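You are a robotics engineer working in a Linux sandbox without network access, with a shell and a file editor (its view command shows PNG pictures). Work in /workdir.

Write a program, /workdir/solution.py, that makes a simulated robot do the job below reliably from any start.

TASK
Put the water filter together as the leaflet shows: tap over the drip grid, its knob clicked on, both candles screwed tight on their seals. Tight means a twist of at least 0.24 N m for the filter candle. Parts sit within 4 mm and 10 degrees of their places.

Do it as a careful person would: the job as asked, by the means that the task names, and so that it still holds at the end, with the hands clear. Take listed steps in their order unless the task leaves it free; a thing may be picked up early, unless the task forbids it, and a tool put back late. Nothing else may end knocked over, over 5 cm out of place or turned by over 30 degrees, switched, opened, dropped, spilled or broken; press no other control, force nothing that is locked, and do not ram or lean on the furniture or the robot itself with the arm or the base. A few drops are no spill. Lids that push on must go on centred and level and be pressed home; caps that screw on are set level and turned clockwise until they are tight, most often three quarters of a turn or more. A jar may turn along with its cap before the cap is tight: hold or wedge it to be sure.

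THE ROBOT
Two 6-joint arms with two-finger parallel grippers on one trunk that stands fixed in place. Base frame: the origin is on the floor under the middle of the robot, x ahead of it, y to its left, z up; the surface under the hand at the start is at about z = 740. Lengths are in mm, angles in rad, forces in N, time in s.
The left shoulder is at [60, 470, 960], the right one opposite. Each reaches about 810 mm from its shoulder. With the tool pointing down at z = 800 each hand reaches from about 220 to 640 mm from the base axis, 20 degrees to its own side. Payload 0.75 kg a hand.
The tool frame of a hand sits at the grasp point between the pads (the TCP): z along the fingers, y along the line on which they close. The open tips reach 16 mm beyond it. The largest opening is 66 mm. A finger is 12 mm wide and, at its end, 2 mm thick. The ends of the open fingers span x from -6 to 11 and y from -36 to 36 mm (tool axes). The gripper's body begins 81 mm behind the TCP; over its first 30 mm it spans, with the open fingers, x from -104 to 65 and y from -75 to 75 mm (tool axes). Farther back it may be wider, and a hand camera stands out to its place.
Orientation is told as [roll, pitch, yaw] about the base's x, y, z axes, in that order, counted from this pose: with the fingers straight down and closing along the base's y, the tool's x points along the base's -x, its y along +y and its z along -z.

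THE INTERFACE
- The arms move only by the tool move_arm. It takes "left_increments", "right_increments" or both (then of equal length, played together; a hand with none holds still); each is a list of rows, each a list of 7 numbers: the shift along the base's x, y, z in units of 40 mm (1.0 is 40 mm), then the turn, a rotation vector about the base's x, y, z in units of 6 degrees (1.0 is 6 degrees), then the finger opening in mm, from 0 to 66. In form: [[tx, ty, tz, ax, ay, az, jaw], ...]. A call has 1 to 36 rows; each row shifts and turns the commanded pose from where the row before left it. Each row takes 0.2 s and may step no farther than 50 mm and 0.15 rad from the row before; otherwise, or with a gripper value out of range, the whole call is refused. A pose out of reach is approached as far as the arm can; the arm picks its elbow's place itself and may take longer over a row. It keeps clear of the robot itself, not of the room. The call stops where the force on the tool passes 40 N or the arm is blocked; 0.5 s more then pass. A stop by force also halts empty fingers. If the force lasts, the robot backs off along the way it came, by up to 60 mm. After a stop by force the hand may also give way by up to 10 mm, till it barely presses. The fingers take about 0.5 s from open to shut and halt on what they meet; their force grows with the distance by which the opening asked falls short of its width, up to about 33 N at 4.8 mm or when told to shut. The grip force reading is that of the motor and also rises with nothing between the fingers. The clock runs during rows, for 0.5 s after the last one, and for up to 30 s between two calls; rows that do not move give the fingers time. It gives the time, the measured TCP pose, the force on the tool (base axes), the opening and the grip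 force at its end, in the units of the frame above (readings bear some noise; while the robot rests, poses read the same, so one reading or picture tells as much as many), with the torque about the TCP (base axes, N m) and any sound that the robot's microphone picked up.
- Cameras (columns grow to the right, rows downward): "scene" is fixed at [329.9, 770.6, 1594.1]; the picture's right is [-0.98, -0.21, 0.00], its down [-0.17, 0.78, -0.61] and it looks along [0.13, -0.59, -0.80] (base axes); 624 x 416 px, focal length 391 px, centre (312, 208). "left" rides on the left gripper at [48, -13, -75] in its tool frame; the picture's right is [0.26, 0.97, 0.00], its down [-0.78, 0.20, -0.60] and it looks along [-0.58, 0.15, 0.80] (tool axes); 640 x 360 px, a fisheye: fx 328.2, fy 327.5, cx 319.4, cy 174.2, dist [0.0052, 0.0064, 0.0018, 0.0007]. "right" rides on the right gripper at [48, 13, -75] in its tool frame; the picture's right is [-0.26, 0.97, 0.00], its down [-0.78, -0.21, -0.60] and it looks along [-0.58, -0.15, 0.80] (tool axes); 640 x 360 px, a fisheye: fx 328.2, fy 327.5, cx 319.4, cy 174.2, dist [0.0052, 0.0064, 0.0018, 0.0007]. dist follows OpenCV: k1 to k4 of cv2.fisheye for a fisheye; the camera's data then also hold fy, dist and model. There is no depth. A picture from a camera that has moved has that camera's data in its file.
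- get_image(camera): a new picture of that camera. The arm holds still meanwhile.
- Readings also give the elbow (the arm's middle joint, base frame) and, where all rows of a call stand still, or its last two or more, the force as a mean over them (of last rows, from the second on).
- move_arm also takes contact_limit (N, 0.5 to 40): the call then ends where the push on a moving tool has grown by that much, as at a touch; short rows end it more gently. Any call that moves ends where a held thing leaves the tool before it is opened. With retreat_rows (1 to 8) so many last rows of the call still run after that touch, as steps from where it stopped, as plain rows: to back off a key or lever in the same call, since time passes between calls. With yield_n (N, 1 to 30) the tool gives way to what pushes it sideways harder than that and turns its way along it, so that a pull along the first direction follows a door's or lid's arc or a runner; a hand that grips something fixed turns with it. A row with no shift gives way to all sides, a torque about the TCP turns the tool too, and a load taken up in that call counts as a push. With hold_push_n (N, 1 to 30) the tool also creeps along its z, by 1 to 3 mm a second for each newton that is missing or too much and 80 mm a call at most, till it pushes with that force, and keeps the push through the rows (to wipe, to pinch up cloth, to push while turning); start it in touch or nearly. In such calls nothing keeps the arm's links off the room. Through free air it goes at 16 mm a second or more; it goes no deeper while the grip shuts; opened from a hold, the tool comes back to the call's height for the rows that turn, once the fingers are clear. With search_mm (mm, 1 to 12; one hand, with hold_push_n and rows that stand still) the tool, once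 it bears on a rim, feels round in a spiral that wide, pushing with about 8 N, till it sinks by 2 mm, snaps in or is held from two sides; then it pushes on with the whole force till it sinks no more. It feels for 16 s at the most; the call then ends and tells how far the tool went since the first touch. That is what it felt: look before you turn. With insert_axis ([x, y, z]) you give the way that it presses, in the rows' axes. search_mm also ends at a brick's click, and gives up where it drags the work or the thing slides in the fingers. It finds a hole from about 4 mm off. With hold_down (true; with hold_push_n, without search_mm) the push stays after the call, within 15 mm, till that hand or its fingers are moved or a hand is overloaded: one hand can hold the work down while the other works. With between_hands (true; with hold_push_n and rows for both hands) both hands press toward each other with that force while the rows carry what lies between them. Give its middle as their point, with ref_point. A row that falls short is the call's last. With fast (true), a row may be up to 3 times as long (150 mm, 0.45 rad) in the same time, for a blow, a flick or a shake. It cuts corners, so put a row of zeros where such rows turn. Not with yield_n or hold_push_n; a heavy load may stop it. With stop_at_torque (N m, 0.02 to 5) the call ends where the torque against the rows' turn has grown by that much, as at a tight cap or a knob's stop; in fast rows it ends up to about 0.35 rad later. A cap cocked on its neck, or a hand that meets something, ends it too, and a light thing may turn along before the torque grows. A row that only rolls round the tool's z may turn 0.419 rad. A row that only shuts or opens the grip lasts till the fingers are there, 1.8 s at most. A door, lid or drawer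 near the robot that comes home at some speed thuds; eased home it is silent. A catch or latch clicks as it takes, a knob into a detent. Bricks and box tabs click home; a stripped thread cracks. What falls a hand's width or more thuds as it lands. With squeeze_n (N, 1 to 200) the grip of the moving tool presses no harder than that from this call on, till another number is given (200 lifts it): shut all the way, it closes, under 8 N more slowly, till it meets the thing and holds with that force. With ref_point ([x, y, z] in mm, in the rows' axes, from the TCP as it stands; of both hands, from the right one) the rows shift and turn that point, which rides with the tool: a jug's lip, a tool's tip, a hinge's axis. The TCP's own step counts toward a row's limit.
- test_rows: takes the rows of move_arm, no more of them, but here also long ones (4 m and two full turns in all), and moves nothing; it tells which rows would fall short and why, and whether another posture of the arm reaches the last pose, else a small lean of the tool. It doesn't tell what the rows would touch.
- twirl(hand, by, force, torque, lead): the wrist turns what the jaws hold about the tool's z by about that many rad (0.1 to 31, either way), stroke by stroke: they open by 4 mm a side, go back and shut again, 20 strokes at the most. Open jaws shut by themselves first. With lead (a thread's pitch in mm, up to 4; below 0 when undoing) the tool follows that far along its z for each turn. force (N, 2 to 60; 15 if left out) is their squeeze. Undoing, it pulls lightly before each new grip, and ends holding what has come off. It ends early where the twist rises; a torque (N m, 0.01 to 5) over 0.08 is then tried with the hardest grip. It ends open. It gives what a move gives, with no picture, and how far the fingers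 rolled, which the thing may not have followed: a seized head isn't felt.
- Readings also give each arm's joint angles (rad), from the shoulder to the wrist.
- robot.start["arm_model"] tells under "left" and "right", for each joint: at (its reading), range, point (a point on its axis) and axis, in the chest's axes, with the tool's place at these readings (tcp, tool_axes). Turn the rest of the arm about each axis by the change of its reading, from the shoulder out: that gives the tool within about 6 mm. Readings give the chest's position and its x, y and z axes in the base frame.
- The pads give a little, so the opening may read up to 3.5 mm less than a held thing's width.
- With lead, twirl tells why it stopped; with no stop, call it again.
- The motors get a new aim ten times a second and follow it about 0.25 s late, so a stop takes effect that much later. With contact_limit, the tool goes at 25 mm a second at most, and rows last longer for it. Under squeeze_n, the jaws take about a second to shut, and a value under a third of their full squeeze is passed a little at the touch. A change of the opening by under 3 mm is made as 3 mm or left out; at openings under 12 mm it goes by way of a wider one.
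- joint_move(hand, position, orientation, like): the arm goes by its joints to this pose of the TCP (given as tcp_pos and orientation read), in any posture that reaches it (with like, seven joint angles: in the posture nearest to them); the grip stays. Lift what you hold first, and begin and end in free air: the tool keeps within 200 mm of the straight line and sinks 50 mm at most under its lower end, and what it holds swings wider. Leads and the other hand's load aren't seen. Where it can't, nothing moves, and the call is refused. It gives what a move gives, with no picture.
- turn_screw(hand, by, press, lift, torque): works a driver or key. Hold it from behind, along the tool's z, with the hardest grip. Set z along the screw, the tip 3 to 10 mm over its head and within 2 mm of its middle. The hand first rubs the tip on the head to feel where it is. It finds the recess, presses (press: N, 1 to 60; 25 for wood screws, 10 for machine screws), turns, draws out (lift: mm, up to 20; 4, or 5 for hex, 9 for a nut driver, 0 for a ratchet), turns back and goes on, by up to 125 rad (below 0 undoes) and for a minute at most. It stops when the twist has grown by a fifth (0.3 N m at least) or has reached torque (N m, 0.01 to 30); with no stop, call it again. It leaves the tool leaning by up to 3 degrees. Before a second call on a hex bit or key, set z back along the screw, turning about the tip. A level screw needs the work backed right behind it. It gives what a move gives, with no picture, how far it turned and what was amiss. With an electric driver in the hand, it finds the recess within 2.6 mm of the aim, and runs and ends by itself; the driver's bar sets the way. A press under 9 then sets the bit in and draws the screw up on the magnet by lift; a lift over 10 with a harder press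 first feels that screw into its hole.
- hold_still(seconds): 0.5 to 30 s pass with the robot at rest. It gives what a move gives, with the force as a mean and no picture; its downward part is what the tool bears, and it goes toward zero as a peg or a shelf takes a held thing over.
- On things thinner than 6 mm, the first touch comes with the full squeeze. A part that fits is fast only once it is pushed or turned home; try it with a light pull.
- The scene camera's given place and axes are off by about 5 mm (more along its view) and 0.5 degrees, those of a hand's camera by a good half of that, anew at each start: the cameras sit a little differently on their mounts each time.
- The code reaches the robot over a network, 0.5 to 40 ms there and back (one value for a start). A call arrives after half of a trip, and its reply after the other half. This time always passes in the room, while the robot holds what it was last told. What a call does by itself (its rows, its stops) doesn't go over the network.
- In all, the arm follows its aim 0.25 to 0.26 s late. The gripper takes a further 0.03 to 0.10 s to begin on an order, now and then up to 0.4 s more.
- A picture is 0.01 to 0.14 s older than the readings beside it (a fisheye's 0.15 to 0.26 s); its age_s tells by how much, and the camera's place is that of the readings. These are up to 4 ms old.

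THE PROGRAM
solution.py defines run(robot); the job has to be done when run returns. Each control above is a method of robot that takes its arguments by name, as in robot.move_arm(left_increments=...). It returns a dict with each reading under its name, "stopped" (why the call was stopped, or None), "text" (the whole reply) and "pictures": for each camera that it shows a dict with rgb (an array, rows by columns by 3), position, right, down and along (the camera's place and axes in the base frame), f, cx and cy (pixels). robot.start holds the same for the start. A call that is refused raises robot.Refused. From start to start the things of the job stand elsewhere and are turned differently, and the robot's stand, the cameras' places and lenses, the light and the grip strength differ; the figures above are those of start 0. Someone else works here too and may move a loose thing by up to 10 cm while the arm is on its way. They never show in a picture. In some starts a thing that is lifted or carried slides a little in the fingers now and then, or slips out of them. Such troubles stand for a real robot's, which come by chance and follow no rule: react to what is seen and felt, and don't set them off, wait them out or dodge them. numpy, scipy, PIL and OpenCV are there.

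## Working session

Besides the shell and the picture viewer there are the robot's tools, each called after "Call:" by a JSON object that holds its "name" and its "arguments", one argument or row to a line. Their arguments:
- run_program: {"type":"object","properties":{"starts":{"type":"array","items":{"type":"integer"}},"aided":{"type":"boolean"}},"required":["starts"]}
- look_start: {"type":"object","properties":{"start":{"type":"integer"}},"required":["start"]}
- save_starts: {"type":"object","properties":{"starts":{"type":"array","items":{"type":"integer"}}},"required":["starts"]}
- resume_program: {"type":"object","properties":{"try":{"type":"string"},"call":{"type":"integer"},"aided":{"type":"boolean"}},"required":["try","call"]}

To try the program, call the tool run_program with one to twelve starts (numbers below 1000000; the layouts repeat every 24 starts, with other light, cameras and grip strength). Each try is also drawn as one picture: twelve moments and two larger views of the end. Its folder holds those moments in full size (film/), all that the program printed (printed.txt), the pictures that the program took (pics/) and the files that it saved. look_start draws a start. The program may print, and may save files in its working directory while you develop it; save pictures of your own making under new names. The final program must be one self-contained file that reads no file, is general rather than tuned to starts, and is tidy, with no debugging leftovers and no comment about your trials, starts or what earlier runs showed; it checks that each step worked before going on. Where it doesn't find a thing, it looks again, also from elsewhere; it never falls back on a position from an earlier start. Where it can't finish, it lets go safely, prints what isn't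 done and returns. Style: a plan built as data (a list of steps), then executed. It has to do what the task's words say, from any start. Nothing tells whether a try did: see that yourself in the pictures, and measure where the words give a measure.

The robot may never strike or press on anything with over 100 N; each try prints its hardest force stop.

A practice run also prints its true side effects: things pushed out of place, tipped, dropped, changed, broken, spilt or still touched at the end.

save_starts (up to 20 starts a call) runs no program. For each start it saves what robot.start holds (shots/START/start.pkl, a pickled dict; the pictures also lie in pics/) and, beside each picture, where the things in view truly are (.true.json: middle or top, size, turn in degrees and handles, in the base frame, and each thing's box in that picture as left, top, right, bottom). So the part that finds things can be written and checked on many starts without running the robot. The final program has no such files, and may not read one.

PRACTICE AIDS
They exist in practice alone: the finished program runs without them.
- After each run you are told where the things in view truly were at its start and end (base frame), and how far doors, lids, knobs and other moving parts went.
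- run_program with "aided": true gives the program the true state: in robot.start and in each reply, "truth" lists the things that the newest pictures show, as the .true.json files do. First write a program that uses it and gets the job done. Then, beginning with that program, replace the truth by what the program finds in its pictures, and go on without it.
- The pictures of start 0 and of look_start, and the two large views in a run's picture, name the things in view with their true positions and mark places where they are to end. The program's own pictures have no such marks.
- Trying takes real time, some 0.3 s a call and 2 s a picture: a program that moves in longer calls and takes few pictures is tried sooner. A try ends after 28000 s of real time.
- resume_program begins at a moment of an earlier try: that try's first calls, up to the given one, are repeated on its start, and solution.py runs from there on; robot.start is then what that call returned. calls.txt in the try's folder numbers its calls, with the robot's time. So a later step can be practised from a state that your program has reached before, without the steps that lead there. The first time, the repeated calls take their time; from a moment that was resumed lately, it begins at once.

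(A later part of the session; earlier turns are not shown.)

```bash
cd /workdir; cat src/a_geom.py src/b_shapes.py src/c_vision.py
```

```text
"""Assembles the gravity water filter in the order of its leaflet, with two arms and three cameras."""
from collections import namedtuple
from itertools import product

import cv2
import numpy as np
from scipy.linalg import block_diag
from scipy.optimize import linear_sum_assignment
from scipy.spatial import cKDTree
from scipy.spatial.transform import Rotation

UP = np.array([0.0, 0.0, 1.0])
TABLE = 740.0


# ---------------------------------------------------------------- poses

def turn(w):
    return Rotation.from_rotvec(w).as_matrix()


def turn_of(R):
    return Rotation.from_matrix(R).as_rotvec()


def about_y(a):
    c, s = np.cos(a), np.sin(a)
    return np.array([[c, 0, s], [0, 1, 0], [-s, 0, c]])


def about_z(a):
    c, s = np.cos(a), np.sin(a)
    return np.array([[c, -s, 0], [s, c, 0], [0, 0, 1]])


def wrap(a):
    return (a + np.pi) % (2 * np.pi) - np.pi


def unit(v):
    return v / (np.linalg.norm(v, axis=-1, keepdims=True) + 1e-12)


def bearing(v):
    return float(np.arctan2(v[1], v[0]))


def level(a):
    return np.array([np.cos(a), np.sin(a), 0.0])


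class Pose:
    """A rigid frame: origin p (mm) and axes R (columns)."""

    def __init__(self, p=(0, 0, 0), R=None):
        self.p = np.array(p, float)
        self.R = np.eye(3) if R is None else np.array(R, float)

    def __matmul__(self, other):
        return Pose(self.p + self.R @ other.p, self.R @ other.R)

    def inv(self):
        return Pose(-self.R.T @ self.p, self.R.T)

    def out(self, points):
        return np.asarray(points, float) @ self.R.T + self.p

    def into(self, points):
        return (np.asarray(points, float) - self.p) @ self.R

    def moved(self, shift, w=(0, 0, 0)):
        return Pose(self.p + shift, turn(w) @ self.R)

    def up(self, height):
        return Pose(self.p + height * UP, self.R)

    def to(self, other):
        """Shift and rotation vector that lead from this pose to the other."""
        return np.r_[other.p - self.p, turn_of(other.R @ self.R.T)]

    @property
    def yaw(self):
        return bearing(self.R[:, 0])

    @property
    def tilt(self):
        return float(np.arccos(np.clip(self.R[2, 2], -1, 1)))


# ---------------------------------------------------------------- the parts' shapes

BLUE, WHITE, GREY, BLACK = (45, 80, 140), (195, 190, 180), (140, 143, 148), (36, 36, 36)
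RED, ORANGE, WOOD, ICE, GLASS = (160, 38, 32), (175, 62, 35), (175, 145, 98), (135, 155, 168), (195, 195, 188)

# A solid of revolution. Its profile lists (radius, height, shows as a crease) from the top outward and down.
Solid = namedtuple("Solid", "colour profile at clear", defaults=((0.0, 0.0), False))

TAP, STUD = 128.3, 42.0
STUD_PROFILE = [(0, 41.4, 0), (4.6, 41.4, 0), (7.3, 36, 0), (7.3, 11, 1), (0, 11, 0)]

# A part's frame has its origin in the middle of its foot, and x towards its tray, tap or stud.
SHAPES = {
    "stand": [
        Solid(BLUE, [(0, 59, 0), (91, 59, 1), (91, 70, 1), (94, 70, 1), (94, 1, 1), (0, 1, 0)]),
        Solid(BLUE, [(0, 4.2, 0), (31.3, 4.2, 1), (31.3, 14.2, 1), (34.6, 14.2, 1), (34.6, 1, 1), (0, 1, 0)], (TAP, 0))],
    "grid": [Solid(GREY, [(0, 17, 0), (29.8, 17, 1), (29.8, 1, 1), (0, 1, 0)])],
    "tap tank": [
        Solid(ICE, [(85, 113, 1), (85, 117, 1), (88.4, 117, 1), (88.4, 113, 1), (85, 113, 0)]),
        Solid(WHITE, [(0, 57.5, 0), (3.6, 57.5, 0), (5, 55, 0), (5, 47.2, 0), (12, 47.2, 1), (12, 23.5, 1),
                      (6, 23.5, 0), (6, 6, 1), (0, 6, 0)], (TAP, 0)),
        Solid(WHITE, [(0, 33.2, 0), (3, 33.2, 0), (4.4, 30.6, 0), (4.4, 18, 0), (0, 18, 0)]),
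        Solid(ICE, [(0, 4, 0), (85, 4, 0), (85, 113, 0), (88, 113, 0), (88, 0, 0), (0, 0, 0)], clear=True)],
    "knob": [Solid(RED, [(0, 16, 0), (12.6, 16, 1), (12.6, 1, 1), (0, 1, 0)])],
    "cage": [Solid(WHITE, [(0, 66.8, 0), (6.9, 66.8, 1), (6.9, 32.6, 0), (29, 32.6, 1), (29, 1, 1), (0, 1, 0)])],
    "dish": [Solid(BLUE, [(24.3, 0.5, 1), (24.3, 15.8, 1), (28, 15.8, 1), (28, 12.3, 0), (82.6, 12.3, 1), (82.6, 31.2, 1),
                          (89.6, 31.2, 1), (89.6, 7.6, 1), (82.2, 7.6, 0), (82.2, 0.5, 0), (24.3, 0.5, 0)])],
    "cartridge": [Solid(BLACK, [(0, 49, 0), (26.8, 49, 1), (26.8, 43.8, 1), (22.7, 43.8, 0), (22.7, 1, 0), (0, 1, 0)])],
    "candle tank": [
        Solid(GLASS, [(85, 91.3, 1), (85, 95, 1), (88.6, 95, 1), (88.6, 91.3, 1), (85, 91.3, 0)]),
        Solid(BLUE, STUD_PROFILE, (STUD, 0)),
        Solid(BLUE, STUD_PROFILE, (-STUD, 0)),
        Solid(GLASS, [(0, 11, 0), (85, 11, 0), (85, 91, 0), (88, 91, 0), (88, 0, 0), (0, 0, 0)], clear=True)],
    "seal": [Solid(ORANGE, [(8.7, 0.5, 1), (8.7, 9, 1), (16.9, 9, 1), (16.9, 0.5, 1), (8.7, 0.5, 0)])],
    "candle": [
        Solid(WHITE, [(0, 71.1, 0), (14, 71.1, 0), (18, 68.9, 0), (21.2, 65.4, 0), (24.6, 60.2, 0), (24.6, 9.7, 0),
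                      (0, 9.7, 0)]),
        Solid(BLUE, [(24.6, 9.7, 1), (27, 9.7, 0), (27, 1, 1), (0, 1, 0)])],
    "lid": [Solid(BLUE, [(0, 44.8, 0), (14, 44.8, 1), (14, 19.3, 1), (88, 13.2, 0), (89.9, 11.6, 0), (89.9, 9.8, 1),
                         (83.9, 9.8, 0), (83.9, 1, 0), (0, 1, 0)])],
}
RADIUS = {kind: max(c[0] for s in shape for c in s.profile) for kind, shape in SHAPES.items()}
EXTENT = {kind: max(abs(s.at[0]) + c[0] for s in shape for c in s.profile) for kind, shape in SHAPES.items()}
HEIGHT = {kind: max(c[1] for s in shape for c in s.profile) for kind, shape in SHAPES.items()}


def kind_of(part):
    return part.rstrip(" 12")


def hull_points(kind):
    """Points that stake out a part's surface."""
    points = []
    for solid in SHAPES[kind]:
        rz = np.array(solid.profile, float)[:, :2]
        for a, b in zip(rz, rz[1:]):
            for r, z in np.linspace(a, b, int(np.linalg.norm(b - a) / 30) + 1, endpoint=False):
                t = np.linspace(0, 2 * np.pi, int(r / 3) + 1, endpoint=False)
                points.append(np.column_stack([solid.at[0] + r * np.cos(t), solid.at[1] + r * np.sin(t), z + 0 * t]))
    points = np.vstack(points)
    return points[np.unique(np.round(points / 9), axis=0, return_index=True)[1]]


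def distance_to(kind, points):
    """Signed distance from points in a part's frame to its surface."""
    best = np.full(len(points), np.inf)
    for solid in SHAPES[kind]:
        a = np.array(solid.profile, float)[:, :2]
        run = np.roll(a, -1, 0) - a
        d = np.column_stack([np.hypot(*(points[:, :2] - solid.at).T) + 1e-6, points[:, 2]])[:, None] - a
        t = np.clip((d * run).sum(2) / ((run * run).sum(1) + 1e-9), 0, 1)
        crossed = ((d[..., 1] < 0) != (d[..., 1] < run[:, 1])) & (d[..., 0] < d[..., 1] * run[:, 0] / (run[:, 1] + 1e-9))
        gap = np.linalg.norm(d - t[..., None] * run, axis=2).min(1)
        best = np.minimum(best, np.where(crossed.sum(1) % 2, -gap, gap))
    return best


# ---------------------------------------------------------------- pictures

class View:
    """A picture with its lens and the pose of its camera (x right, y down, z along the view)."""

    def __init__(self, picture):
        self.rgb = cv2.GaussianBlur(np.asarray(picture["rgb"], np.float32), (0, 0), 0.6)
        self.f = np.array([picture["f"], picture.get("fy", picture["f"])], float)
        self.centre = np.array([picture["cx"], picture["cy"]], float) - 0.5
        self.dist = np.array(picture["dist"], float) if picture.get("model") == "fisheye" else None
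        axes = np.column_stack([picture["right"], picture["down"], picture["along"]])
        self.pose = Pose(picture["position"], Rotation.from_matrix(axes).as_matrix())
        self.free, self.camera = np.ones(self.rgb.shape[:2], np.uint8), None

    def lens(self, q):
        """Pixels of points that are given in the camera's frame."""
        if self.dist is None:
            return q[..., :2] / np.maximum(q[..., 2:], 1.0) * self.f + self.centre
        r = np.hypot(q[..., 0], q[..., 1]) + 1e-9
        t = np.arctan2(r, q[..., 2])
        k, u = self.dist, t * t
        bent = t * (1 + u * (k[0] + u * (k[1] + u * (k[2] + u * k[3]))))
        return q[..., :2] * (bent / r)[..., None] * self.f + self.centre

    def pixels(self, points):
        return self.lens(self.pose.into(points))

    def sample(self, image, uv, outside=None):
        """Values of an image at the pixels uv (rows by columns by 2)."""
        uv = np.clip(uv, -50, 5000).astype(np.float32)
        if outside is None:
            return cv2.remap(image, uv, None, cv2.INTER_LINEAR, borderMode=cv2.BORDER_REPLICATE)
        return cv2.remap(image, uv, None, cv2.INTER_NEAREST, borderMode=cv2.BORDER_CONSTANT, borderValue=outside)

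    def open_at(self, uv):
        """Whether these pixels lie in the picture and clear of the robot."""
        return self.sample(self.free, uv[None], 0)[0] > 0 if len(uv) else np.zeros(0, bool)


def outline(shape, eye, pitch):
    """Creases and contours of a shape as seen from eye, about one sample for each pitch (rad) of the view.

    A row holds point, tangent, a direction across the edge, solid, profile corner, and the face seen on either side.
    """
    rows = []
    for k, solid in enumerate(shape):
        if solid.clear:
            continue
        rz = np.array(solid.profile, float)[:, :2]
        run = np.diff(rz, axis=0)
        normal = unit(np.column_stack([-run[:, 1], run[:, 0]]))
        base = np.array([*solid.at, 0.0])
        e = eye - base
        far, side = np.hypot(e[0], e[1]), bearing(e)
        closed = np.allclose(rz[0], rz[-1])
        for i, (r, z) in enumerate(rz[:-1]):
            step = pitch * np.hypot(far, e[2] - z)
            if r > 0:
                a = np.linspace(0, 2 * np.pi, int(np.clip(2 * np.pi * r / step, 8, 160)), endpoint=False) + 0.1
                c, s = np.cos(a), np.sin(a)
                before, after = normal[i - 1] if i or closed else normal[i], normal[i]
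                facing = np.array([n[0] * (far * np.cos(a - side) - r) + n[1] * (e[2] - z) > 0 for n in (before, after)])
                convex = before[0] * after[1] - before[1] * after[0] < 0
                keep = (facing[0] != facing[1]) & convex | facing.all(0) & bool(solid.profile[i][2])
                contour = facing[0] != facing[1]
                along = np.where(facing[1][:, None], -unit(run[i]), unit(run[i - 1]))
                inner = np.where(facing[1], after[1], before[1])
                rows.append(np.column_stack([
                    base[0] + r * c, base[1] + r * s, z + 0 * c, -s, c, 0 * c,
                    along[:, 0] * c, along[:, 0] * s, along[:, 1],
                    k + 0 * c, i + 0 * c, inner, np.where(contour, np.nan, before[1])])[keep])
            n, length = normal[i], np.linalg.norm(run[i])
            cos = (r - n[1] / n[0] * (e[2] - z)) / max(far, 1e-6) if n[0] > 0.3 else 2
            if abs(cos) < 1 and length > 2.5:
                m = int(np.clip(length / step, 1, 16))
                t = np.tile((np.arange(m) + 0.5) / m, 2)
                a = side + np.repeat([-1, 1], m) * np.arccos(cos)
                c, s, d = np.cos(a), np.sin(a), run[i] / length
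                rr = r + t * run[i, 0]
                rows.append(np.column_stack([
                    base[0] + rr * c, base[1] + rr * s, z + t * run[i, 1], d[0] * c, d[0] * s, d[1] + 0 * c,
                    n[0] * c, n[0] * s, n[1] + 0 * c, k + 0 * c, i + t, n[1] + 0 * c, np.nan * c]))
    return np.vstack(rows)


def cast(shape, eye, rays, beyond):
    """Where rays from eye first meet the shape after the given distances: distance, and colour there."""
    best, colour = np.full(len(rays), np.inf), np.zeros((len(rays), 3))
    for solid in shape:
        rz = np.array(solid.profile, float)[:, :2]
        e = eye - np.array([*solid.at, 0.0])
        middle = np.array([0, 0, rz[:, 1].mean()]) - e
        ball = np.hypot(rz[:, 0], rz[:, 1] - rz[:, 1].mean()).max()
        near = np.flatnonzero(middle @ middle - (rays @ middle) ** 2 < ball * ball)
        if solid.clear or not len(near):
            continue
        d = rays[near]
        dd, ed, ee = (d[:, :2] ** 2).sum(1)[:, None], (d[:, :2] @ e[:2])[:, None], e[:2] @ e[:2]
        r0, z0, (dr, dz) = rz[:-1, 0], rz[:-1, 1], np.diff(rz, axis=0).T
        flat = np.abs(dz) < 1e-6
        slope = np.where(flat, 0, dr / np.where(flat, 1, dz))
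        u, v = r0 + slope * (e[2] - z0), slope * d[:, 2:]
        a, b, c = dd - v * v + 1e-12, ed - u * v, ee - u * u
        root = np.sqrt(np.maximum(b * b - a * c, 0))
        for sign in (-1, 1):
            t = np.where(flat, (z0 - e[2]) / (d[:, 2:] + 1e-12), (-b + sign * root) / a)
            r = np.sqrt(np.maximum(ee + t * (2 * ed + t * dd), 0))
            s = np.where(flat, (r - r0) / (dr + 1e-12), (e[2] + t * d[:, 2:] - z0) / (dz + 1e-12))
            t = np.where((flat | (root > 0)) & (s >= 0) & (s <= 1) & (t > beyond[near, None]), t, np.inf).min(1)
            nearer = near[t < best[near]]
            best[near] = np.minimum(best[near], t)
            colour[nearer] = solid.colour
    return best, colour


Edges = namedtuple("Edges", "points uv normal inside outside source")


def edges_of(view, bodies, index, pitch=0.013):
    """The visible edge samples of bodies[index], with the colours to expect on either side of them."""
    shape, pose = bodies[index]
    eye = view.pose.p
    o = outline(shape, pose.into(eye), pitch)
    o = o[view.open_at(view.pixels(pose.out(o[:, :3])))]
    points = pose.out(o[:, :3])
    depth = np.linalg.norm(points - eye, axis=1)
    rays = (points - eye) / depth[:, None]
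    uv = view.pixels(points)
    tangent = unit(view.pixels(pose.out(o[:, :3] + 0.1 * o[:, 3:6])) - uv)
    normal = np.column_stack([-tangent[:, 1], tangent[:, 0]])
    normal *= np.where(((view.pixels(pose.out(o[:, :3] + 0.1 * o[:, 6:9])) - uv) * normal).sum(1) < 0, -1, 1)[:, None]
    seen, back, behind = np.ones(len(o), bool), np.full(len(o), np.inf), np.tile(np.array(WOOD, float), (len(o), 1))
    for other, place in bodies if len(o) else ():
        start, ways = place.into(eye), rays @ place.R
        if (np.linalg.norm(np.cross(ways, start - 50 * UP), axis=1) > 175).all():
            continue
        seen &= cast(other, start, ways, 0 * depth)[0] > depth - 1.5
        t, colour = cast(other, start, ways, depth + 1.5)
        behind[t < back], back = colour[t < back], np.minimum(back, t)
    own = np.array([solid.colour for solid in shape], float)[o[:, 9].astype(int)]
    crease = np.isfinite(o[:, 12])
    inside = own * (0.7 + 0.3 * o[:, 11:12])
    outside = np.where(crease[:, None], own * (0.7 + 0.3 * np.nan_to_num(o[:, 12:13])), behind)
    return Edges(*(a[seen] for a in (o[:, :3], uv, normal, inside, outside, o[:, 9:11])))


def responses(view, e, span):
    """How well each place within span pixels across an edge sample looks like that edge, and the gradient there."""
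    t = np.arange(-span - 2, span + 3)
    line = e.uv[:, None] + t[None, :, None] * e.normal[:, None]
    aside = e.normal[:, None, ::-1] * [-1.5, 1.5]
    p = sum(view.sample(view.rgb, line + k * aside) for k in (-1, 0, 1)) / 3
    gradient = np.linalg.norm(p[:, 3:-1] - p[:, 1:-3], axis=2)
    strength = (gradient / (p[:, 2:-2].mean(2) + 25)) ** 2
    log = np.log(p + 10)
    seen, want = log[:, 4:] - log[:, :-4], (np.log(e.outside + 10) - np.log(e.inside + 10))[:, None]
    light, want_light = seen.mean(2), want.mean(2)
    hue, want_hue = seen - light[..., None], want - want_light[..., None]
    size = (want_hue ** 2).sum(2)
    agree = np.where(size > 0.02, np.clip((hue * want_hue).sum(2) / (0.25 * size + 1e-9), 0.02, 1),
                     np.exp(-(hue ** 2).sum(2) / 0.1))
    agree *= np.where((np.abs(want_light) > np.where(size > 0.02, 0.6, 0.15)) & (light * want_light < 0), 0.25, 1)
    free = view.sample(view.free, line[:, 2:-2], 0)
    return strength / (strength + 0.08 ** 2) * agree * free, gradient


def peaks(view, e, span, count=3):
    """The best candidates for each edge sample: offsets along its normal (pixels) and their strengths."""
    score, g = responses(view, e, span)
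    a, b, c = g[:, :-2], g[:, 1:-1], g[:, 2:]
    score = np.where((b > a) & (b >= c), score[:, 1:-1], 0)
    offset = np.arange(1 - span, span) + np.clip(0.5 * (a - c) / (a - 2 * b + c - 1e-6), -0.5, 0.5)
    best = np.argsort(-score, axis=1)[:, :count]
    return np.take_along_axis(offset, best, 1), np.take_along_axis(score, best, 1)


def likeliest(offsets, strengths, shift, sigma):
    """For edge samples now shifted so far: the residual towards their candidates, and its weight (0 to 1)."""
    r = offsets - shift[..., None]
    w = strengths * np.exp(-0.5 * (r / sigma) ** 2)
    total = w.sum(-1)
    return (w * r).sum(-1) / (total + 1e-9), total / (total + 0.15)


def twist_jacobian(view, q, normal):
    """How far points q (camera frame) move along their image normals for a shift and a turn in that frame."""
    uv = view.lens(q)
    g = np.column_stack([((view.lens(q + 0.01 * d) - uv) * normal).sum(1) / 0.01 for d in np.eye(3)])
    return np.hstack([g, np.cross(q, g)])


# ---------------------------------------------------------------- the hands in a picture

# Edges of one finger (ends, where to sample, which side is dark), and convex pieces of it; y counts from its pad.
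FINGER_EDGES = [((8.41, -0.06, 16), (-1.31, -0.06, 16), np.linspace(0.25, 0.75, 4), 1),
                ((-1.31, -0.06, 16), (-20.93, 5.38, -38), np.linspace(0.06, 0.9, 24), 1),
                ((8.41, 2.29, 16), (19.27, 25.46, -38), np.linspace(0.06, 0.85, 24), -1)]
FINGER_HULLS = [
    [(8.4, 0, 16), (-1.3, 0, 16), (8.4, 2.3, 16), (-21, 5.4, -38), (19.3, 5.4, -38), (19.3, 25.5, -38)],
    [(-21, 5.4, -38), (19, 5.4, -38), (19, 25.5, -38), (-35, 9, -76), (18, 9, -76), (18, 33, -76)],
    [(15.5 + 10.5 * np.cos(a), y, -50 + 10.5 * np.sin(a)) for a in np.arange(12) * np.pi / 6 for y in (6, 31)]]
PALM_HULLS = [[(x, y, z) for x in (-45, 65) for y in (-75, 75) for z in (-81, -135)],
              [(x, y, z) for x in (-115, -40) for y in (-35, 35) for z in (-75, -150)]]


def nominal_mount(side):
    along, right = np.array([-0.577, 0.153 * side, 0.802]), np.array([0.2565 * side, 0.9666, 0])
    axes = np.column_stack([right, np.cross(along, right), along])
    return Pose([48, -13 * side, -75], Rotation.from_matrix(axes).as_matrix())


def on_fingers(points, opening):
    """Points of one finger, on both fingers in the tool's frame."""
    return [(np.array(points, float) + [0, opening / 2, 0]) * [1, side, 1] for side in (-1, 1)]


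def finger_hulls(opening):
    return [hull for piece in FINGER_HULLS for hull in on_fingers(piece, opening)]


def limb_hull(a, b, radius):
    u = unit(np.cross(b - a, [0.3, 0.9, 0.1]))
    v = np.cross(unit(b - a), u)
    return np.array([end + radius * (np.cos(t) * u + np.sin(t) * v) for end in (a, b) for t in np.arange(8) * np.pi / 4])


def blank_out(view, hulls, margin):
    """Marks the picture as not free wherever these convex bodies cover it."""
    mask = np.ones_like(view.free)
    for hull in hulls:
        corners = view.pose.into(hull)
        if corners[:, 2].max() < 2:
            continue
        corners[:, 2] = np.maximum(corners[:, 2], 1.0)
        ring = corners[cv2.convexHull((corners[:, :2] / corners[:, 2:]).astype(np.float32), returnPoints=False)[:, 0]]
        dense = np.vstack([np.linspace(a, b, 8) for a, b in zip(unit(ring), unit(np.roll(ring, -1, 0)))]) * 1000
        cv2.fillPoly(mask, [np.round(np.clip(view.lens(dense), -9000, 9000)).astype(np.int32)], 0)
    view.free &= cv2.erode(mask, cv2.getStructuringElement(cv2.MORPH_ELLIPSE, (2 * margin + 1,) * 2))


def fit_mount(view, mount, opening):
    """The pose of a hand's camera in its tool frame, from the outlines of the dark fingers."""
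    points, tangents = [], []
    for a, b, where, dark in FINGER_EDGES:
        for side, (p, q) in zip((-1, 1), on_fingers([a, b], opening)):
            points.append(p + where[:, None] * (q - p))
            tangents.append(np.tile(unit(q - p) * side * dark, (len(where), 1)))
    points, tangents, nominal = np.vstack(points), np.vstack(tangents), mount
    prior = np.diag(1 / np.array([2.5, 2.5, 2.5, 0.0035, 0.0035, 0.0035]) ** 2)
    for span in (22, 16, 8, 4, 3):
        uv = view.lens(mount.into(points))
        along = unit(view.lens(mount.into(points + 0.1 * tangents)) - uv)
        normal = np.column_stack([-along[:, 1], along[:, 0]])
        line = uv[:, None] + np.arange(-span - 2, span + 3)[None, :, None] * normal[:, None]
        light = sum(view.sample(view.rgb, line + k * along[:, None]) for k in (-2, 0, 2)).mean(2) / 3
        rise = light[:, 2:] - light[:, :-2]
        i = rise[:, 1:-1].argmax(1) + 1
        a, b, c = (rise[np.arange(len(i)), i + k] for k in (-1, 0, 1))
        found = uv + normal * (i - span - 1 + np.clip(0.5 * (a - c) / (a - 2 * b + c - 1e-9), -1, 1))[:, None]
        clear = (b > 12) & view.open_at(uv + 8 * normal) & view.open_at(uv - 8 * normal)
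        for k in range(6):
            q, scale = mount.into(points), max(0.3, span / 4 / (k + 1))
            r, J = ((view.lens(q) - found) * normal).sum(1), -twist_jacobian(view, q, normal)
            w, off = clear / (scale ** 2 + r * r), nominal.inv() @ mount
            d = -np.linalg.solve(J.T @ (J * w[:, None]) + prior, J.T @ (w * r) + prior @ np.r_[off.p, turn_of(off.R)])
            mount = mount @ Pose(d[:3], turn(d[3:]))
    return mount, float((clear & (np.abs(r) < 0.8)).mean())
```

```bash
cd /workdir; cat src/d_arm.py src/e_world.py
```

```text
# ---------------------------------------------------------------- the arms

SIDES = {"left": 1.0, "right": -1.0}
UPPER, FORE, TOOL, BEND = 305.94, 300.0, 199.7, 0.1974
LOWEST = np.array([-2.9, -1.7, 0.42, -2.2, 0.3, -2.95])
HIGHEST = np.array([2.9, 1.19, 2.9, 2.2, 2.16, 2.95])
DOWN = np.diag([-1.0, 1.0, -1.0])
STIFFNESS = np.array([90.0, 140.0, 260.0, 40.0, 40.0, 13.0]) * 1000
FRICTION = np.array([3.0, 18.0, 9.0, 3.0, 3.5, 3.5]) / 1000
NOT_WORTH_MOVING = np.array([0.6, 1.2, 0.9, 1.8, 1.8, 2.5]) / 1000

Chain = namedtuple("Chain", "tool jacobian shoulder elbow wrist")


def shoulder_of(hand):
    return np.array([60.0, 470.0 * SIDES[hand], 960.0])


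def chain(hand, q):
    s, shoulder = -SIDES[hand], shoulder_of(hand)
    waist = about_z(s * q[0])
    elbow = shoulder + UPPER * waist @ about_y(q[1] + BEND)[:, 2]
    fore = waist @ about_y(q[1] + q[2]) @ about_z(s * q[3])
    wrist = elbow + FORE * fore[:, 2]
    R = fore @ about_y(q[4]) @ about_z(s * q[5])
    p = wrist + TOOL * R[:, 2]
    axes = np.array([s * UP, waist[:, 1], waist[:, 1], s * fore[:, 2], fore[:, 1], s * R[:, 2]])
    levers = p - np.array([shoulder, shoulder, elbow, wrist, wrist, wrist])
    return Chain(Pose(p, R), np.vstack([np.cross(axes, levers).T, axes.T]), shoulder, elbow, wrist)


def joints_for(hand, tool):
    """Joint angles for a tool pose; where it is too far, those of the stretched arm."""
    s, w = -SIDES[hand], tool.p - TOOL * tool.R[:, 2] - shoulder_of(hand)
    bend = np.arccos(np.clip((w @ w - UPPER ** 2 - FORE ** 2) / (2 * UPPER * FORE), -1, 1))
    rise = np.arctan2(np.hypot(w[0], w[1]), w[2]) - np.arctan2(FORE * np.sin(bend), UPPER + FORE * np.cos(bend))
    M = (about_z(bearing(w)) @ about_y(rise + bend)).T @ tool.R
    return np.array([s * bearing(w), rise - BEND, bend + BEND, s * np.arctan2(M[1, 2], M[0, 2]),
                     np.arccos(np.clip(M[2, 2], -1, 1)), s * np.arctan2(M[2, 1], -M[2, 0])])


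def within_range(q):
    return bool(((q > LOWEST) & (q < HIGHEST)).all())


def tool_axes(heading, lean=0.0):
    """Fingers down, then tipped by lean towards the heading; they close across that heading."""
    return about_z(heading) @ about_y(-lean) @ DOWN


def gravity_levers(q):
    return np.array([0, np.sin(q[1] + BEND), np.sin(q[1] + q[2]), 0, np.sin(q[1] + q[2] + q[4]), 0])


def sag(q):
    """How far each joint rests beyond its command under the arm's own weight."""
    g = gravity_levers(q)
    return np.array([0, 0.017 * g[1] + 0.013 * g[2], 0.007 * g[2], 0, 0.003 * g[4], 0])


class Arm:
    """One arm in the terms of its own readings. It leads each joint's command by its sag and friction."""

    def __init__(self, robot, hand):
        self.robot, self.hand = robot, hand
        self.q, self.sense, self.travelled = None, np.zeros(6), 0.0
        self.lead = np.array([-FRICTION, FRICTION])
        self.jaw, self.load = 66.0, np.zeros(6)
        self.read(robot.start)
        self.guess_aim()

    def read(self, reply):
        get = lambda key: np.array(reply[f"{self.hand}_{key}"], float)
        self.width, self.force, self.torque = float(get("width")), get("wrist_force"), get("wrist_torque")
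        self.reading = Pose(get("tcp_pos"), Rotation.from_euler("xyz", get("orientation")).as_matrix() @ DOWN)
        self.stand_at(self.reading, np.delete(get("joint angles"), 2))

    def stand_at(self, reading, q):
        c = chain(self.hand, q)
        scale = np.array([10, 10, 10, 1000, 1000, 1000])
        A = np.vstack([c.jacobian * scale[:, None], 700 * np.eye(6)])
        q = q + np.linalg.lstsq(A, np.r_[c.tool.to(reading) * scale, np.zeros(6)], rcond=None)[0]
        if self.q is not None:
            self.sense = np.clip(self.sense + (q - self.q) / 0.002, -1, 1)
            self.travelled += np.abs(q - self.q).max()
        self.q = q

    def guess_aim(self):
        self.aim = chain(self.hand, self.q - sag(self.q)).tool

    def reset(self, q):
        """Goes to these joint angles by a move that sets the command outright."""
        aim = chain(self.hand, q).tool
        angles = Rotation.from_matrix(aim.R @ DOWN).as_euler("xyz")
        self.read(self.robot.joint_move(hand=self.hand, position=aim.p.tolist(), orientation=angles.tolist(),
                                        like=np.insert(q, 2, 0).tolist()))
        self.aim, self.lead = aim, np.array([-FRICTION, FRICTION])

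    def send(self, aims, jaws=None, **options):
        rows = []
        for aim, self.jaw in zip(aims, jaws or [self.jaw] * len(aims)):
            d = self.aim.to(aim)
            n = int(max(np.linalg.norm(d[:3]) / 49, np.linalg.norm(d[3:]) / 0.148)) + 1
            rows += [np.r_[d[:3] / n / 40, np.degrees(d[3:]) / n / 6, self.jaw].tolist()] * n
            self.aim = aim
        for i in range(0, len(rows), 36):
            reply = self.robot.move_arm(**{f"{self.hand}_increments": rows[i:i + 36]}, **options)
            self.read(reply)
            if reply["stopped"] or any("out of reach" in key for key in reply):
                self.guess_aim()
                break
        return reply

    def follow(self, path, wrench=None, learn=0.0, **options):
        """Runs through these joint angles, a row for each; with a wrench the tool then keeps pushing with it."""
        at, sense, aims = self.q.copy(), np.zeros(6), []
        give = lambda q, w: chain(self.hand, q).jacobian.T @ w / STIFFNESS
        lead = lambda s: self.lead.mean(0) + s * (self.lead[1] - self.lead[0]) / 2
        aim = lambda q, s, w=0: chain(self.hand, q - sag(q) + lead(s) + give(q, self.load + w)).tool
        for q in path:
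            moving = np.abs(q - at) > NOT_WORTH_MOVING
            sense, at = np.where(moving, np.sign(q - at), sense), np.where(moving, q, at)
            aims += [aim(at, sense)] if aims else [aim(self.q, 0.7 * sense), aim(at, sense)]
        if wrench is None:
            aims += [aims[-1], aim(at, 0)]
        else:
            aims += [aim(at, sense, share * np.array(wrench)) for share in (0.25, 0.5, 0.75, 1, 1)]
        reply = self.send(aims, **options)
        if not reply["stopped"]:
            miss = np.clip(at - self.q, -0.012, 0.012) * learn * np.abs(sense)
            self.lead += miss * np.where(sense == np.array([[-1], [1]]), 1.0, 0.6)
        return reply

    def grip(self, opening, **options):
        self.jaw = float(opening)
        return self.send([self.aim] * 4, **options)

    def relax(self, opening):
        """Takes the strain off the joints, then opens the fingers."""
        rest = chain(self.hand, self.q - sag(self.q) + self.lead.mean(0)).tool
        return self.send([rest] * 6, jaws=[self.jaw] * 2 + [opening] * 4)


# ---------------------------------------------------------------- what is believed about arms, cameras and parts

def carried(lever):
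    """Maps the shift and turn of a frame to those of a point that rides on it at this lever."""
    M = np.eye(6)
    M[:3, 3:] = np.cross(np.eye(3), lever).T
    return M


def twice(R):
    return np.kron(np.eye(2), R)


def spread(sideways, upward, tilt, spin):
    return np.diag(np.array([sideways, sideways, upward, tilt, tilt, spin], float) ** 2)


class Belief:
    """Named poses and vectors with the joint covariance of their errors: an extended Kalman filter."""

    def __init__(self):
        self.value, self.index, self.cov = {}, {}, np.zeros((0, 0))

    def rows(self, name):
        return np.eye(len(self.cov))[self.index[name]]

    def set(self, name, value, noise, source=None):
        """Gives an entry a new value, whose error is the noise plus source times the errors so far."""
        if name not in self.index:
            self.index[name] = slice(len(self.cov), len(self.cov) + len(noise))
            self.cov = np.pad(self.cov, (0, len(noise)))
        F = np.eye(len(self.cov))
        F[self.index[name]] = 0 if source is None else np.pad(source, ((0, 0), (0, len(F) - source.shape[1])))
        self.cov = F @ self.cov @ F.T
        self.cov[self.index[name], self.index[name]] += noise
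        self.value[name] = value

    def shifted(self, dx):
        steps = {name: dx[i] for name, i in self.index.items()}
        return {name: v.moved(steps[name][:3], steps[name][3:]) if isinstance(v, Pose) else v + steps[name]
                for name, v in self.value.items()}

    def gain(self, G, information):
        return np.linalg.solve(np.eye(len(G)) + G @ self.cov @ G.T @ information, G @ self.cov).T

    def update(self, G, information, pull):
        """Takes in a measurement of G times the errors, given as information matrix and information vector."""
        K = self.gain(G, information)
        self.value = self.shifted(K @ pull)
        self.cov = self.cov - K @ information @ G @ self.cov
        self.cov = (self.cov + self.cov.T) / 2

    def observe(self, G, residual, sigma):
        information = np.diag(np.broadcast_to(1 / np.square(sigma), len(G)))
        self.update(G, information, information @ residual)


Term = namedtuple("Term", "edges A G offsets strengths contrast")
Sighting = namedtuple("Sighting", "samples match")
UNSEEN = Sighting(0, 0.0)
PLAY = 0.0013
MODEL_ERROR = spread(0.2, 0.4, 0.003, 0.004)


def edge_term(view, bodies, index, G, cov, span=None):
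    """The edges of bodies[index] as equations in its pose before the camera, whose error is G times that of cov."""
    e, pose = edges_of(view, bodies, index), bodies[index][1]
    if len(e.uv) < 6:
        return None
    points = pose.out(e.points)
    g = twist_jacobian(view, view.pose.into(points), e.normal)[:, :3] @ view.pose.R.T
    A = np.hstack([g, np.cross(points - pose.p, g)])
    if span is None:
        span = int(np.clip(3 * np.sqrt(((A @ (G @ cov @ G.T)) * A).sum(1).max()) + 3, 4, 45))
    contrast = np.minimum(np.linalg.norm(np.log((e.outside + 10) / (e.inside + 10)), axis=1) / 0.6, 1) ** 2
    return Term(e, A, G, *peaks(view, e, span, 3 + span // 12), contrast)


def edge_equations(term, shift, sigma):
    """Information and pull of a part's edges on its pose before the camera, once it is shifted so far."""
    r, w = likeliest(term.offsets, term.strengths, term.A @ shift, sigma)
    weighted = term.A.T * w / (3 * sigma ** 2)
    soften = np.linalg.inv(np.eye(6) + weighted @ term.A @ MODEL_ERROR)
    match = (w * term.contrast).sum() / (term.contrast.sum() + 1e-9)
    return soften @ weighted @ term.A, soften @ weighted @ (r + term.A @ shift), match


def best_shift(term, cov):
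    """The pose error that fits a part's edges best, sought from many starts within what its covariance allows."""
    values, vectors = np.linalg.eigh(cov)
    root = vectors * np.sqrt(np.maximum(values, 0))
    B = term.A @ root
    blur = np.sqrt((B * B).sum(1).mean())
    u = np.random.default_rng(0).normal(size=(48 if blur > 1.5 else 6, 6)) * 1.3
    u[0] = 0
    for sigma in np.repeat(np.geomspace(max(0.8, 0.4 * blur), 0.8, 4), 3):
        r, w = likeliest(term.offsets, term.strengths, u @ B.T, sigma)
        weighted = B.T * w[:, None] / sigma ** 2
        u = u + np.linalg.solve(weighted @ B + np.eye(6), weighted @ r[..., None] - u[..., None])[..., 0]
    return root @ u[((w * (0.2 + term.contrast)).sum(1) - 0.5 * (u * u).sum(1)).argmax()]


class World(Belief):
    """The true places of the tools, the cameras and the parts, as far as readings and pictures tell them."""

    def __init__(self, robot, arms):
        super().__init__()
        self.robot, self.arms = robot, arms
        self.holder, self.stated_mount = {}, {}
        self.set("scene", View(robot.start["pictures"]["scene"]).pose, spread(5, 7, 0.009, 0.009))
        for hand, arm in arms.items():
            offsets, flex = [0.015, 0.01, 0.01, 0.045, 0.035, 0.045], [0.004] * 6
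            backlash = -np.array([0.4, 1.2, 1.5, 0.8, 1.3, 0.6]) / 1000
            self.set((hand, "joints"), np.r_[np.zeros(12), backlash], np.diag(np.r_[offsets, flex, [0.0007] * 6] ** 2))
            self.set((hand, "play"), np.zeros(6), PLAY ** 2 * np.eye(6))
            self.set((hand, "shift"), np.zeros(3), np.diag([64.0, 64.0, 16.0]))
            self.set((hand, "mount"), nominal_mount(SIDES[hand]), spread(2.5, 2.5, 0.0035, 0.0035))
            self.observe(self.frame(hand)[1][:3], np.zeros(3), 4.0)
            self.stated_mount[hand] = arm.reading.inv() @ View(robot.start["pictures"][hand]).pose

    # ---- frames

    def joint_error(self, hand, q, sense):
        features = np.hstack([np.eye(6), np.diag(gravity_levers(q)), np.diag(sense)])
        return features @ self.value[hand, "joints"] + self.value[hand, "play"], features

    def links(self, hand, q):
        """The true chain of an arm at the readings q."""
        c = chain(hand, q + self.joint_error(hand, q, self.arms[hand].sense)[0])
        return c._replace(tool=c.tool.moved(self.value[hand, "shift"]))

    def readings_for(self, hand, tool):
        """The joint readings at which the tool truly has this pose."""
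        q, arm = joints_for(hand, tool.moved(-self.value[hand, "shift"])), self.arms[hand]
        way = q - self.joint_error(hand, q, arm.sense)[0] - arm.q
        return q - self.joint_error(hand, q, np.where(np.abs(way) > 0.004, np.sign(way), arm.sense))[0]

    def frame(self, name):
        """The pose of a tool, camera or part in the room, and how it depends on the errors."""
        if name in SIDES:
            arm = self.arms[name]
            c, features = self.links(name, arm.q), self.joint_error(name, arm.q, arm.sense)[1]
            G = c.jacobian @ (features @ self.rows((name, "joints")) + self.rows((name, "play")))
            G[:3] += self.rows((name, "shift"))
            return c.tool, G
        hand = name[0] if isinstance(name, tuple) else self.holder.get(name)
        if hand is None:
            return self.value[name], self.rows(name)
        tool, G = self.frame(hand)
        return tool @ self.value[name], carried(tool.R @ self.value[name].p) @ G + twice(tool.R) @ self.rows(name)

    def pose(self, name):
        if name in SIDES:
            return self.links(name, self.arms[name].q).tool
        return self.pose(self.holder[name]) @ self.value[name] if self.holder.get(name) else self.value[name]

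    @property
    def parts(self):
        return list(self.holder)

    def held_by(self, hand):
        return next((part for part, holder in self.holder.items() if holder == hand), None)

    # ---- changes

    def put(self, part, pose, noise, on=None):
        """The part now stands at this pose; on names the part or tool from whose frame that was reckoned."""
        source = None
        if on is not None:
            base, G = self.frame(on)
            source = carried(pose.p - base.p) @ G
        self.holder[part] = None
        self.set(part, pose, noise, source)

    def put_on_table(self, part, xy, yaw, doubt):
        self.put(part, Pose([xy[0], xy[1], TABLE], about_z(yaw)), spread(doubt, 0.2, 0.001, doubt / 70))

    def forget(self, parts):
        self.holder = {part: hand for part, hand in self.holder.items() if part not in parts}

    def hold(self, part, hand, pose_in_tool):
        self.holder[part] = hand
        self.set(part, pose_in_tool, np.zeros((6, 6)))

    def loosen(self, name, noise):
        """Adds doubt to a pose; a held part turns about the point between the pads."""
        M = carried(self.value[name].p) if self.holder.get(name) else np.eye(6)
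        self.cov[self.index[name], self.index[name]] += M @ noise @ M.T

    def loosen_together(self, parts, noise):
        S = sum(self.rows(part).T @ carried(self.value[part].p - self.value[parts[0]].p) for part in parts)
        self.cov += S @ noise @ S.T

    def age_play(self):
        for hand, arm in self.arms.items():
            kept, arm.travelled = np.exp(-arm.travelled / 0.25), 0.0
            self.set((hand, "play"), kept * self.value[hand, "play"], (1 - kept ** 2) * PLAY ** 2 * np.eye(6),
                     kept * self.rows((hand, "play")))

    # ---- pictures

    def take(self, camera):
        """A new picture, with its camera's true pose and with the robot blanked out."""
        view = View(self.robot.get_image(camera=camera)["pictures"][camera])
        view.camera = (camera, "mount") if camera in SIDES else camera
        if camera in SIDES:
            self.arms[camera].stand_at(view.pose @ self.stated_mount[camera].inv(), self.arms[camera].q)
        self.age_play()
        return view

    def hide_robot(self, view):
        view.pose, view.free = self.frame(view.camera)[0], np.ones_like(view.free)
        for hand, arm in self.arms.items():
            c, hulls = self.links(hand, arm.q), finger_hulls(arm.width)
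            own = view.camera == (hand, "mount")
            hulls = [c.tool.out(hull) for hull in (hulls if own else hulls + PALM_HULLS)]
            limbs = [(c.shoulder, c.elbow, 70), (c.elbow, c.wrist, 45), (c.wrist, c.tool.out([0, 0, -110]), 45)]
            blank_out(view, hulls + ([] if own else [limb_hull(*limb) for limb in limbs]), 4)

    def term(self, view, part, span=None):
        view.pose, camera_errors = self.frame(view.camera)
        pose, G = self.frame(part)
        bodies = [(SHAPES[kind_of(p)], self.pose(p)) for p in self.parts]
        return edge_term(view, bodies, self.parts.index(part), G - carried(pose.p - view.pose.p) @ camera_errors, self.cov, span)

    def swing_camera(self, view):
        """Finds the turn of a hand's camera at which all parts together fit best, while it is still far off."""
        terms = [(t.edges, self.pose(p)) for p in self.parts if (t := self.term(view, p, 4))]
        if not terms:
            return
        score = cv2.dilate(np.vstack([responses(view, e, 45)[0] for e, _ in terms]), np.ones((1, 3)))
        J = np.vstack([twist_jacobian(view, view.pose.into(p.out(e.points)), e.normal)[:, 3:] for e, p in terms])
        score, J = score[::1 + len(J) // 500], J[::1 + len(J) // 500]
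        fine, coarse = np.arange(-0.1, 0.101, 0.005), np.arange(-0.075, 0.076, 0.015)
        turns = np.stack(np.meshgrid(fine, fine, coarse), -1).reshape(-1, 3)
        totals = [score[np.arange(len(J)), np.clip(np.round(w @ J.T).astype(int) + 45, 0, 90)].sum(1)
                  for w in np.array_split(turns, 8)]
        best, G = -view.pose.R @ turns[np.concatenate(totals).argmax()], self.frame(view.camera)[1]
        self.observe(G, np.r_[0, 0, 0, best], np.array([6, 6, 6, 0.012, 0.012, 0.012]))

    def fit(self, view, parts=None):
        """Corrects the belief by a picture, and tells how well each part was seen where it is now believed to be."""
        self.hide_robot(view)
        prior_value, prior_cov = dict(self.value), self.cov
        G = self.frame(view.camera)[1][3:]
        if view.camera != "scene" and np.trace(G @ self.cov @ G.T) > 0.02 ** 2:
            self.swing_camera(view)
        worth = {p: t.contrast.sum() for p in parts or self.parts if (t := self.term(view, p, 4))}
        seen, trusted = {}, []
        for part in sorted(worth, key=worth.get, reverse=True):
            term = self.term(view, part)
            if term:
                information, pull, match = edge_equations(term, best_shift(term, term.G @ self.cov @ term.G.T), 0.8)
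                seen[part] = Sighting(term.contrast.sum(), match)
                if match > 0.3:
                    self.update(term.G, information, pull)
                    trusted.append(part)
        for sigma in (1.2, 0.7):
            terms = {p: t for p in trusted if (t := self.term(view, p, 4))}
            dx = np.zeros(len(self.cov))
            for name, v in prior_value.items():
                dx[self.index[name]] = v.to(self.value[name]) if isinstance(v, Pose) else self.value[name] - v
            self.value, self.cov = dict(prior_value), prior_cov
            if not terms:
                break
            G, shifts = np.vstack([t.G for t in terms.values()]), np.zeros((len(terms), 6))
            for _ in range(4):
                equations = [edge_equations(t, shift, sigma) for t, shift in zip(terms.values(), shifts)]
                information = block_diag(*[e[0] for e in equations])
                pull = np.concatenate([e[1] for e in equations]) + information @ G @ dx
                shifts = (G @ (self.gain(G, information) @ pull - dx)).reshape(-1, 6)
            self.update(G, information, pull)
            seen.update({p: Sighting(t.contrast.sum(), e[2]) for (p, t), e in zip(terms.items(), equations)})
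        view.pose = self.frame(view.camera)[0]
        return seen

    def measure_mount(self, hand, view):
        """Finds how a hand's camera sits, from its picture of the fingers; tells whether they were clear enough."""
        mount, fit = fit_mount(view, nominal_mount(SIDES[hand]), self.arms[hand].width)
        if fit > 0.7:
            self.observe(self.rows((hand, "mount")), self.value[hand, "mount"].to(mount),
                         np.array([0.3, 0.3, 0.5, 0.0025, 0.0025, 0.0025]))
        return fit > 0.7
```

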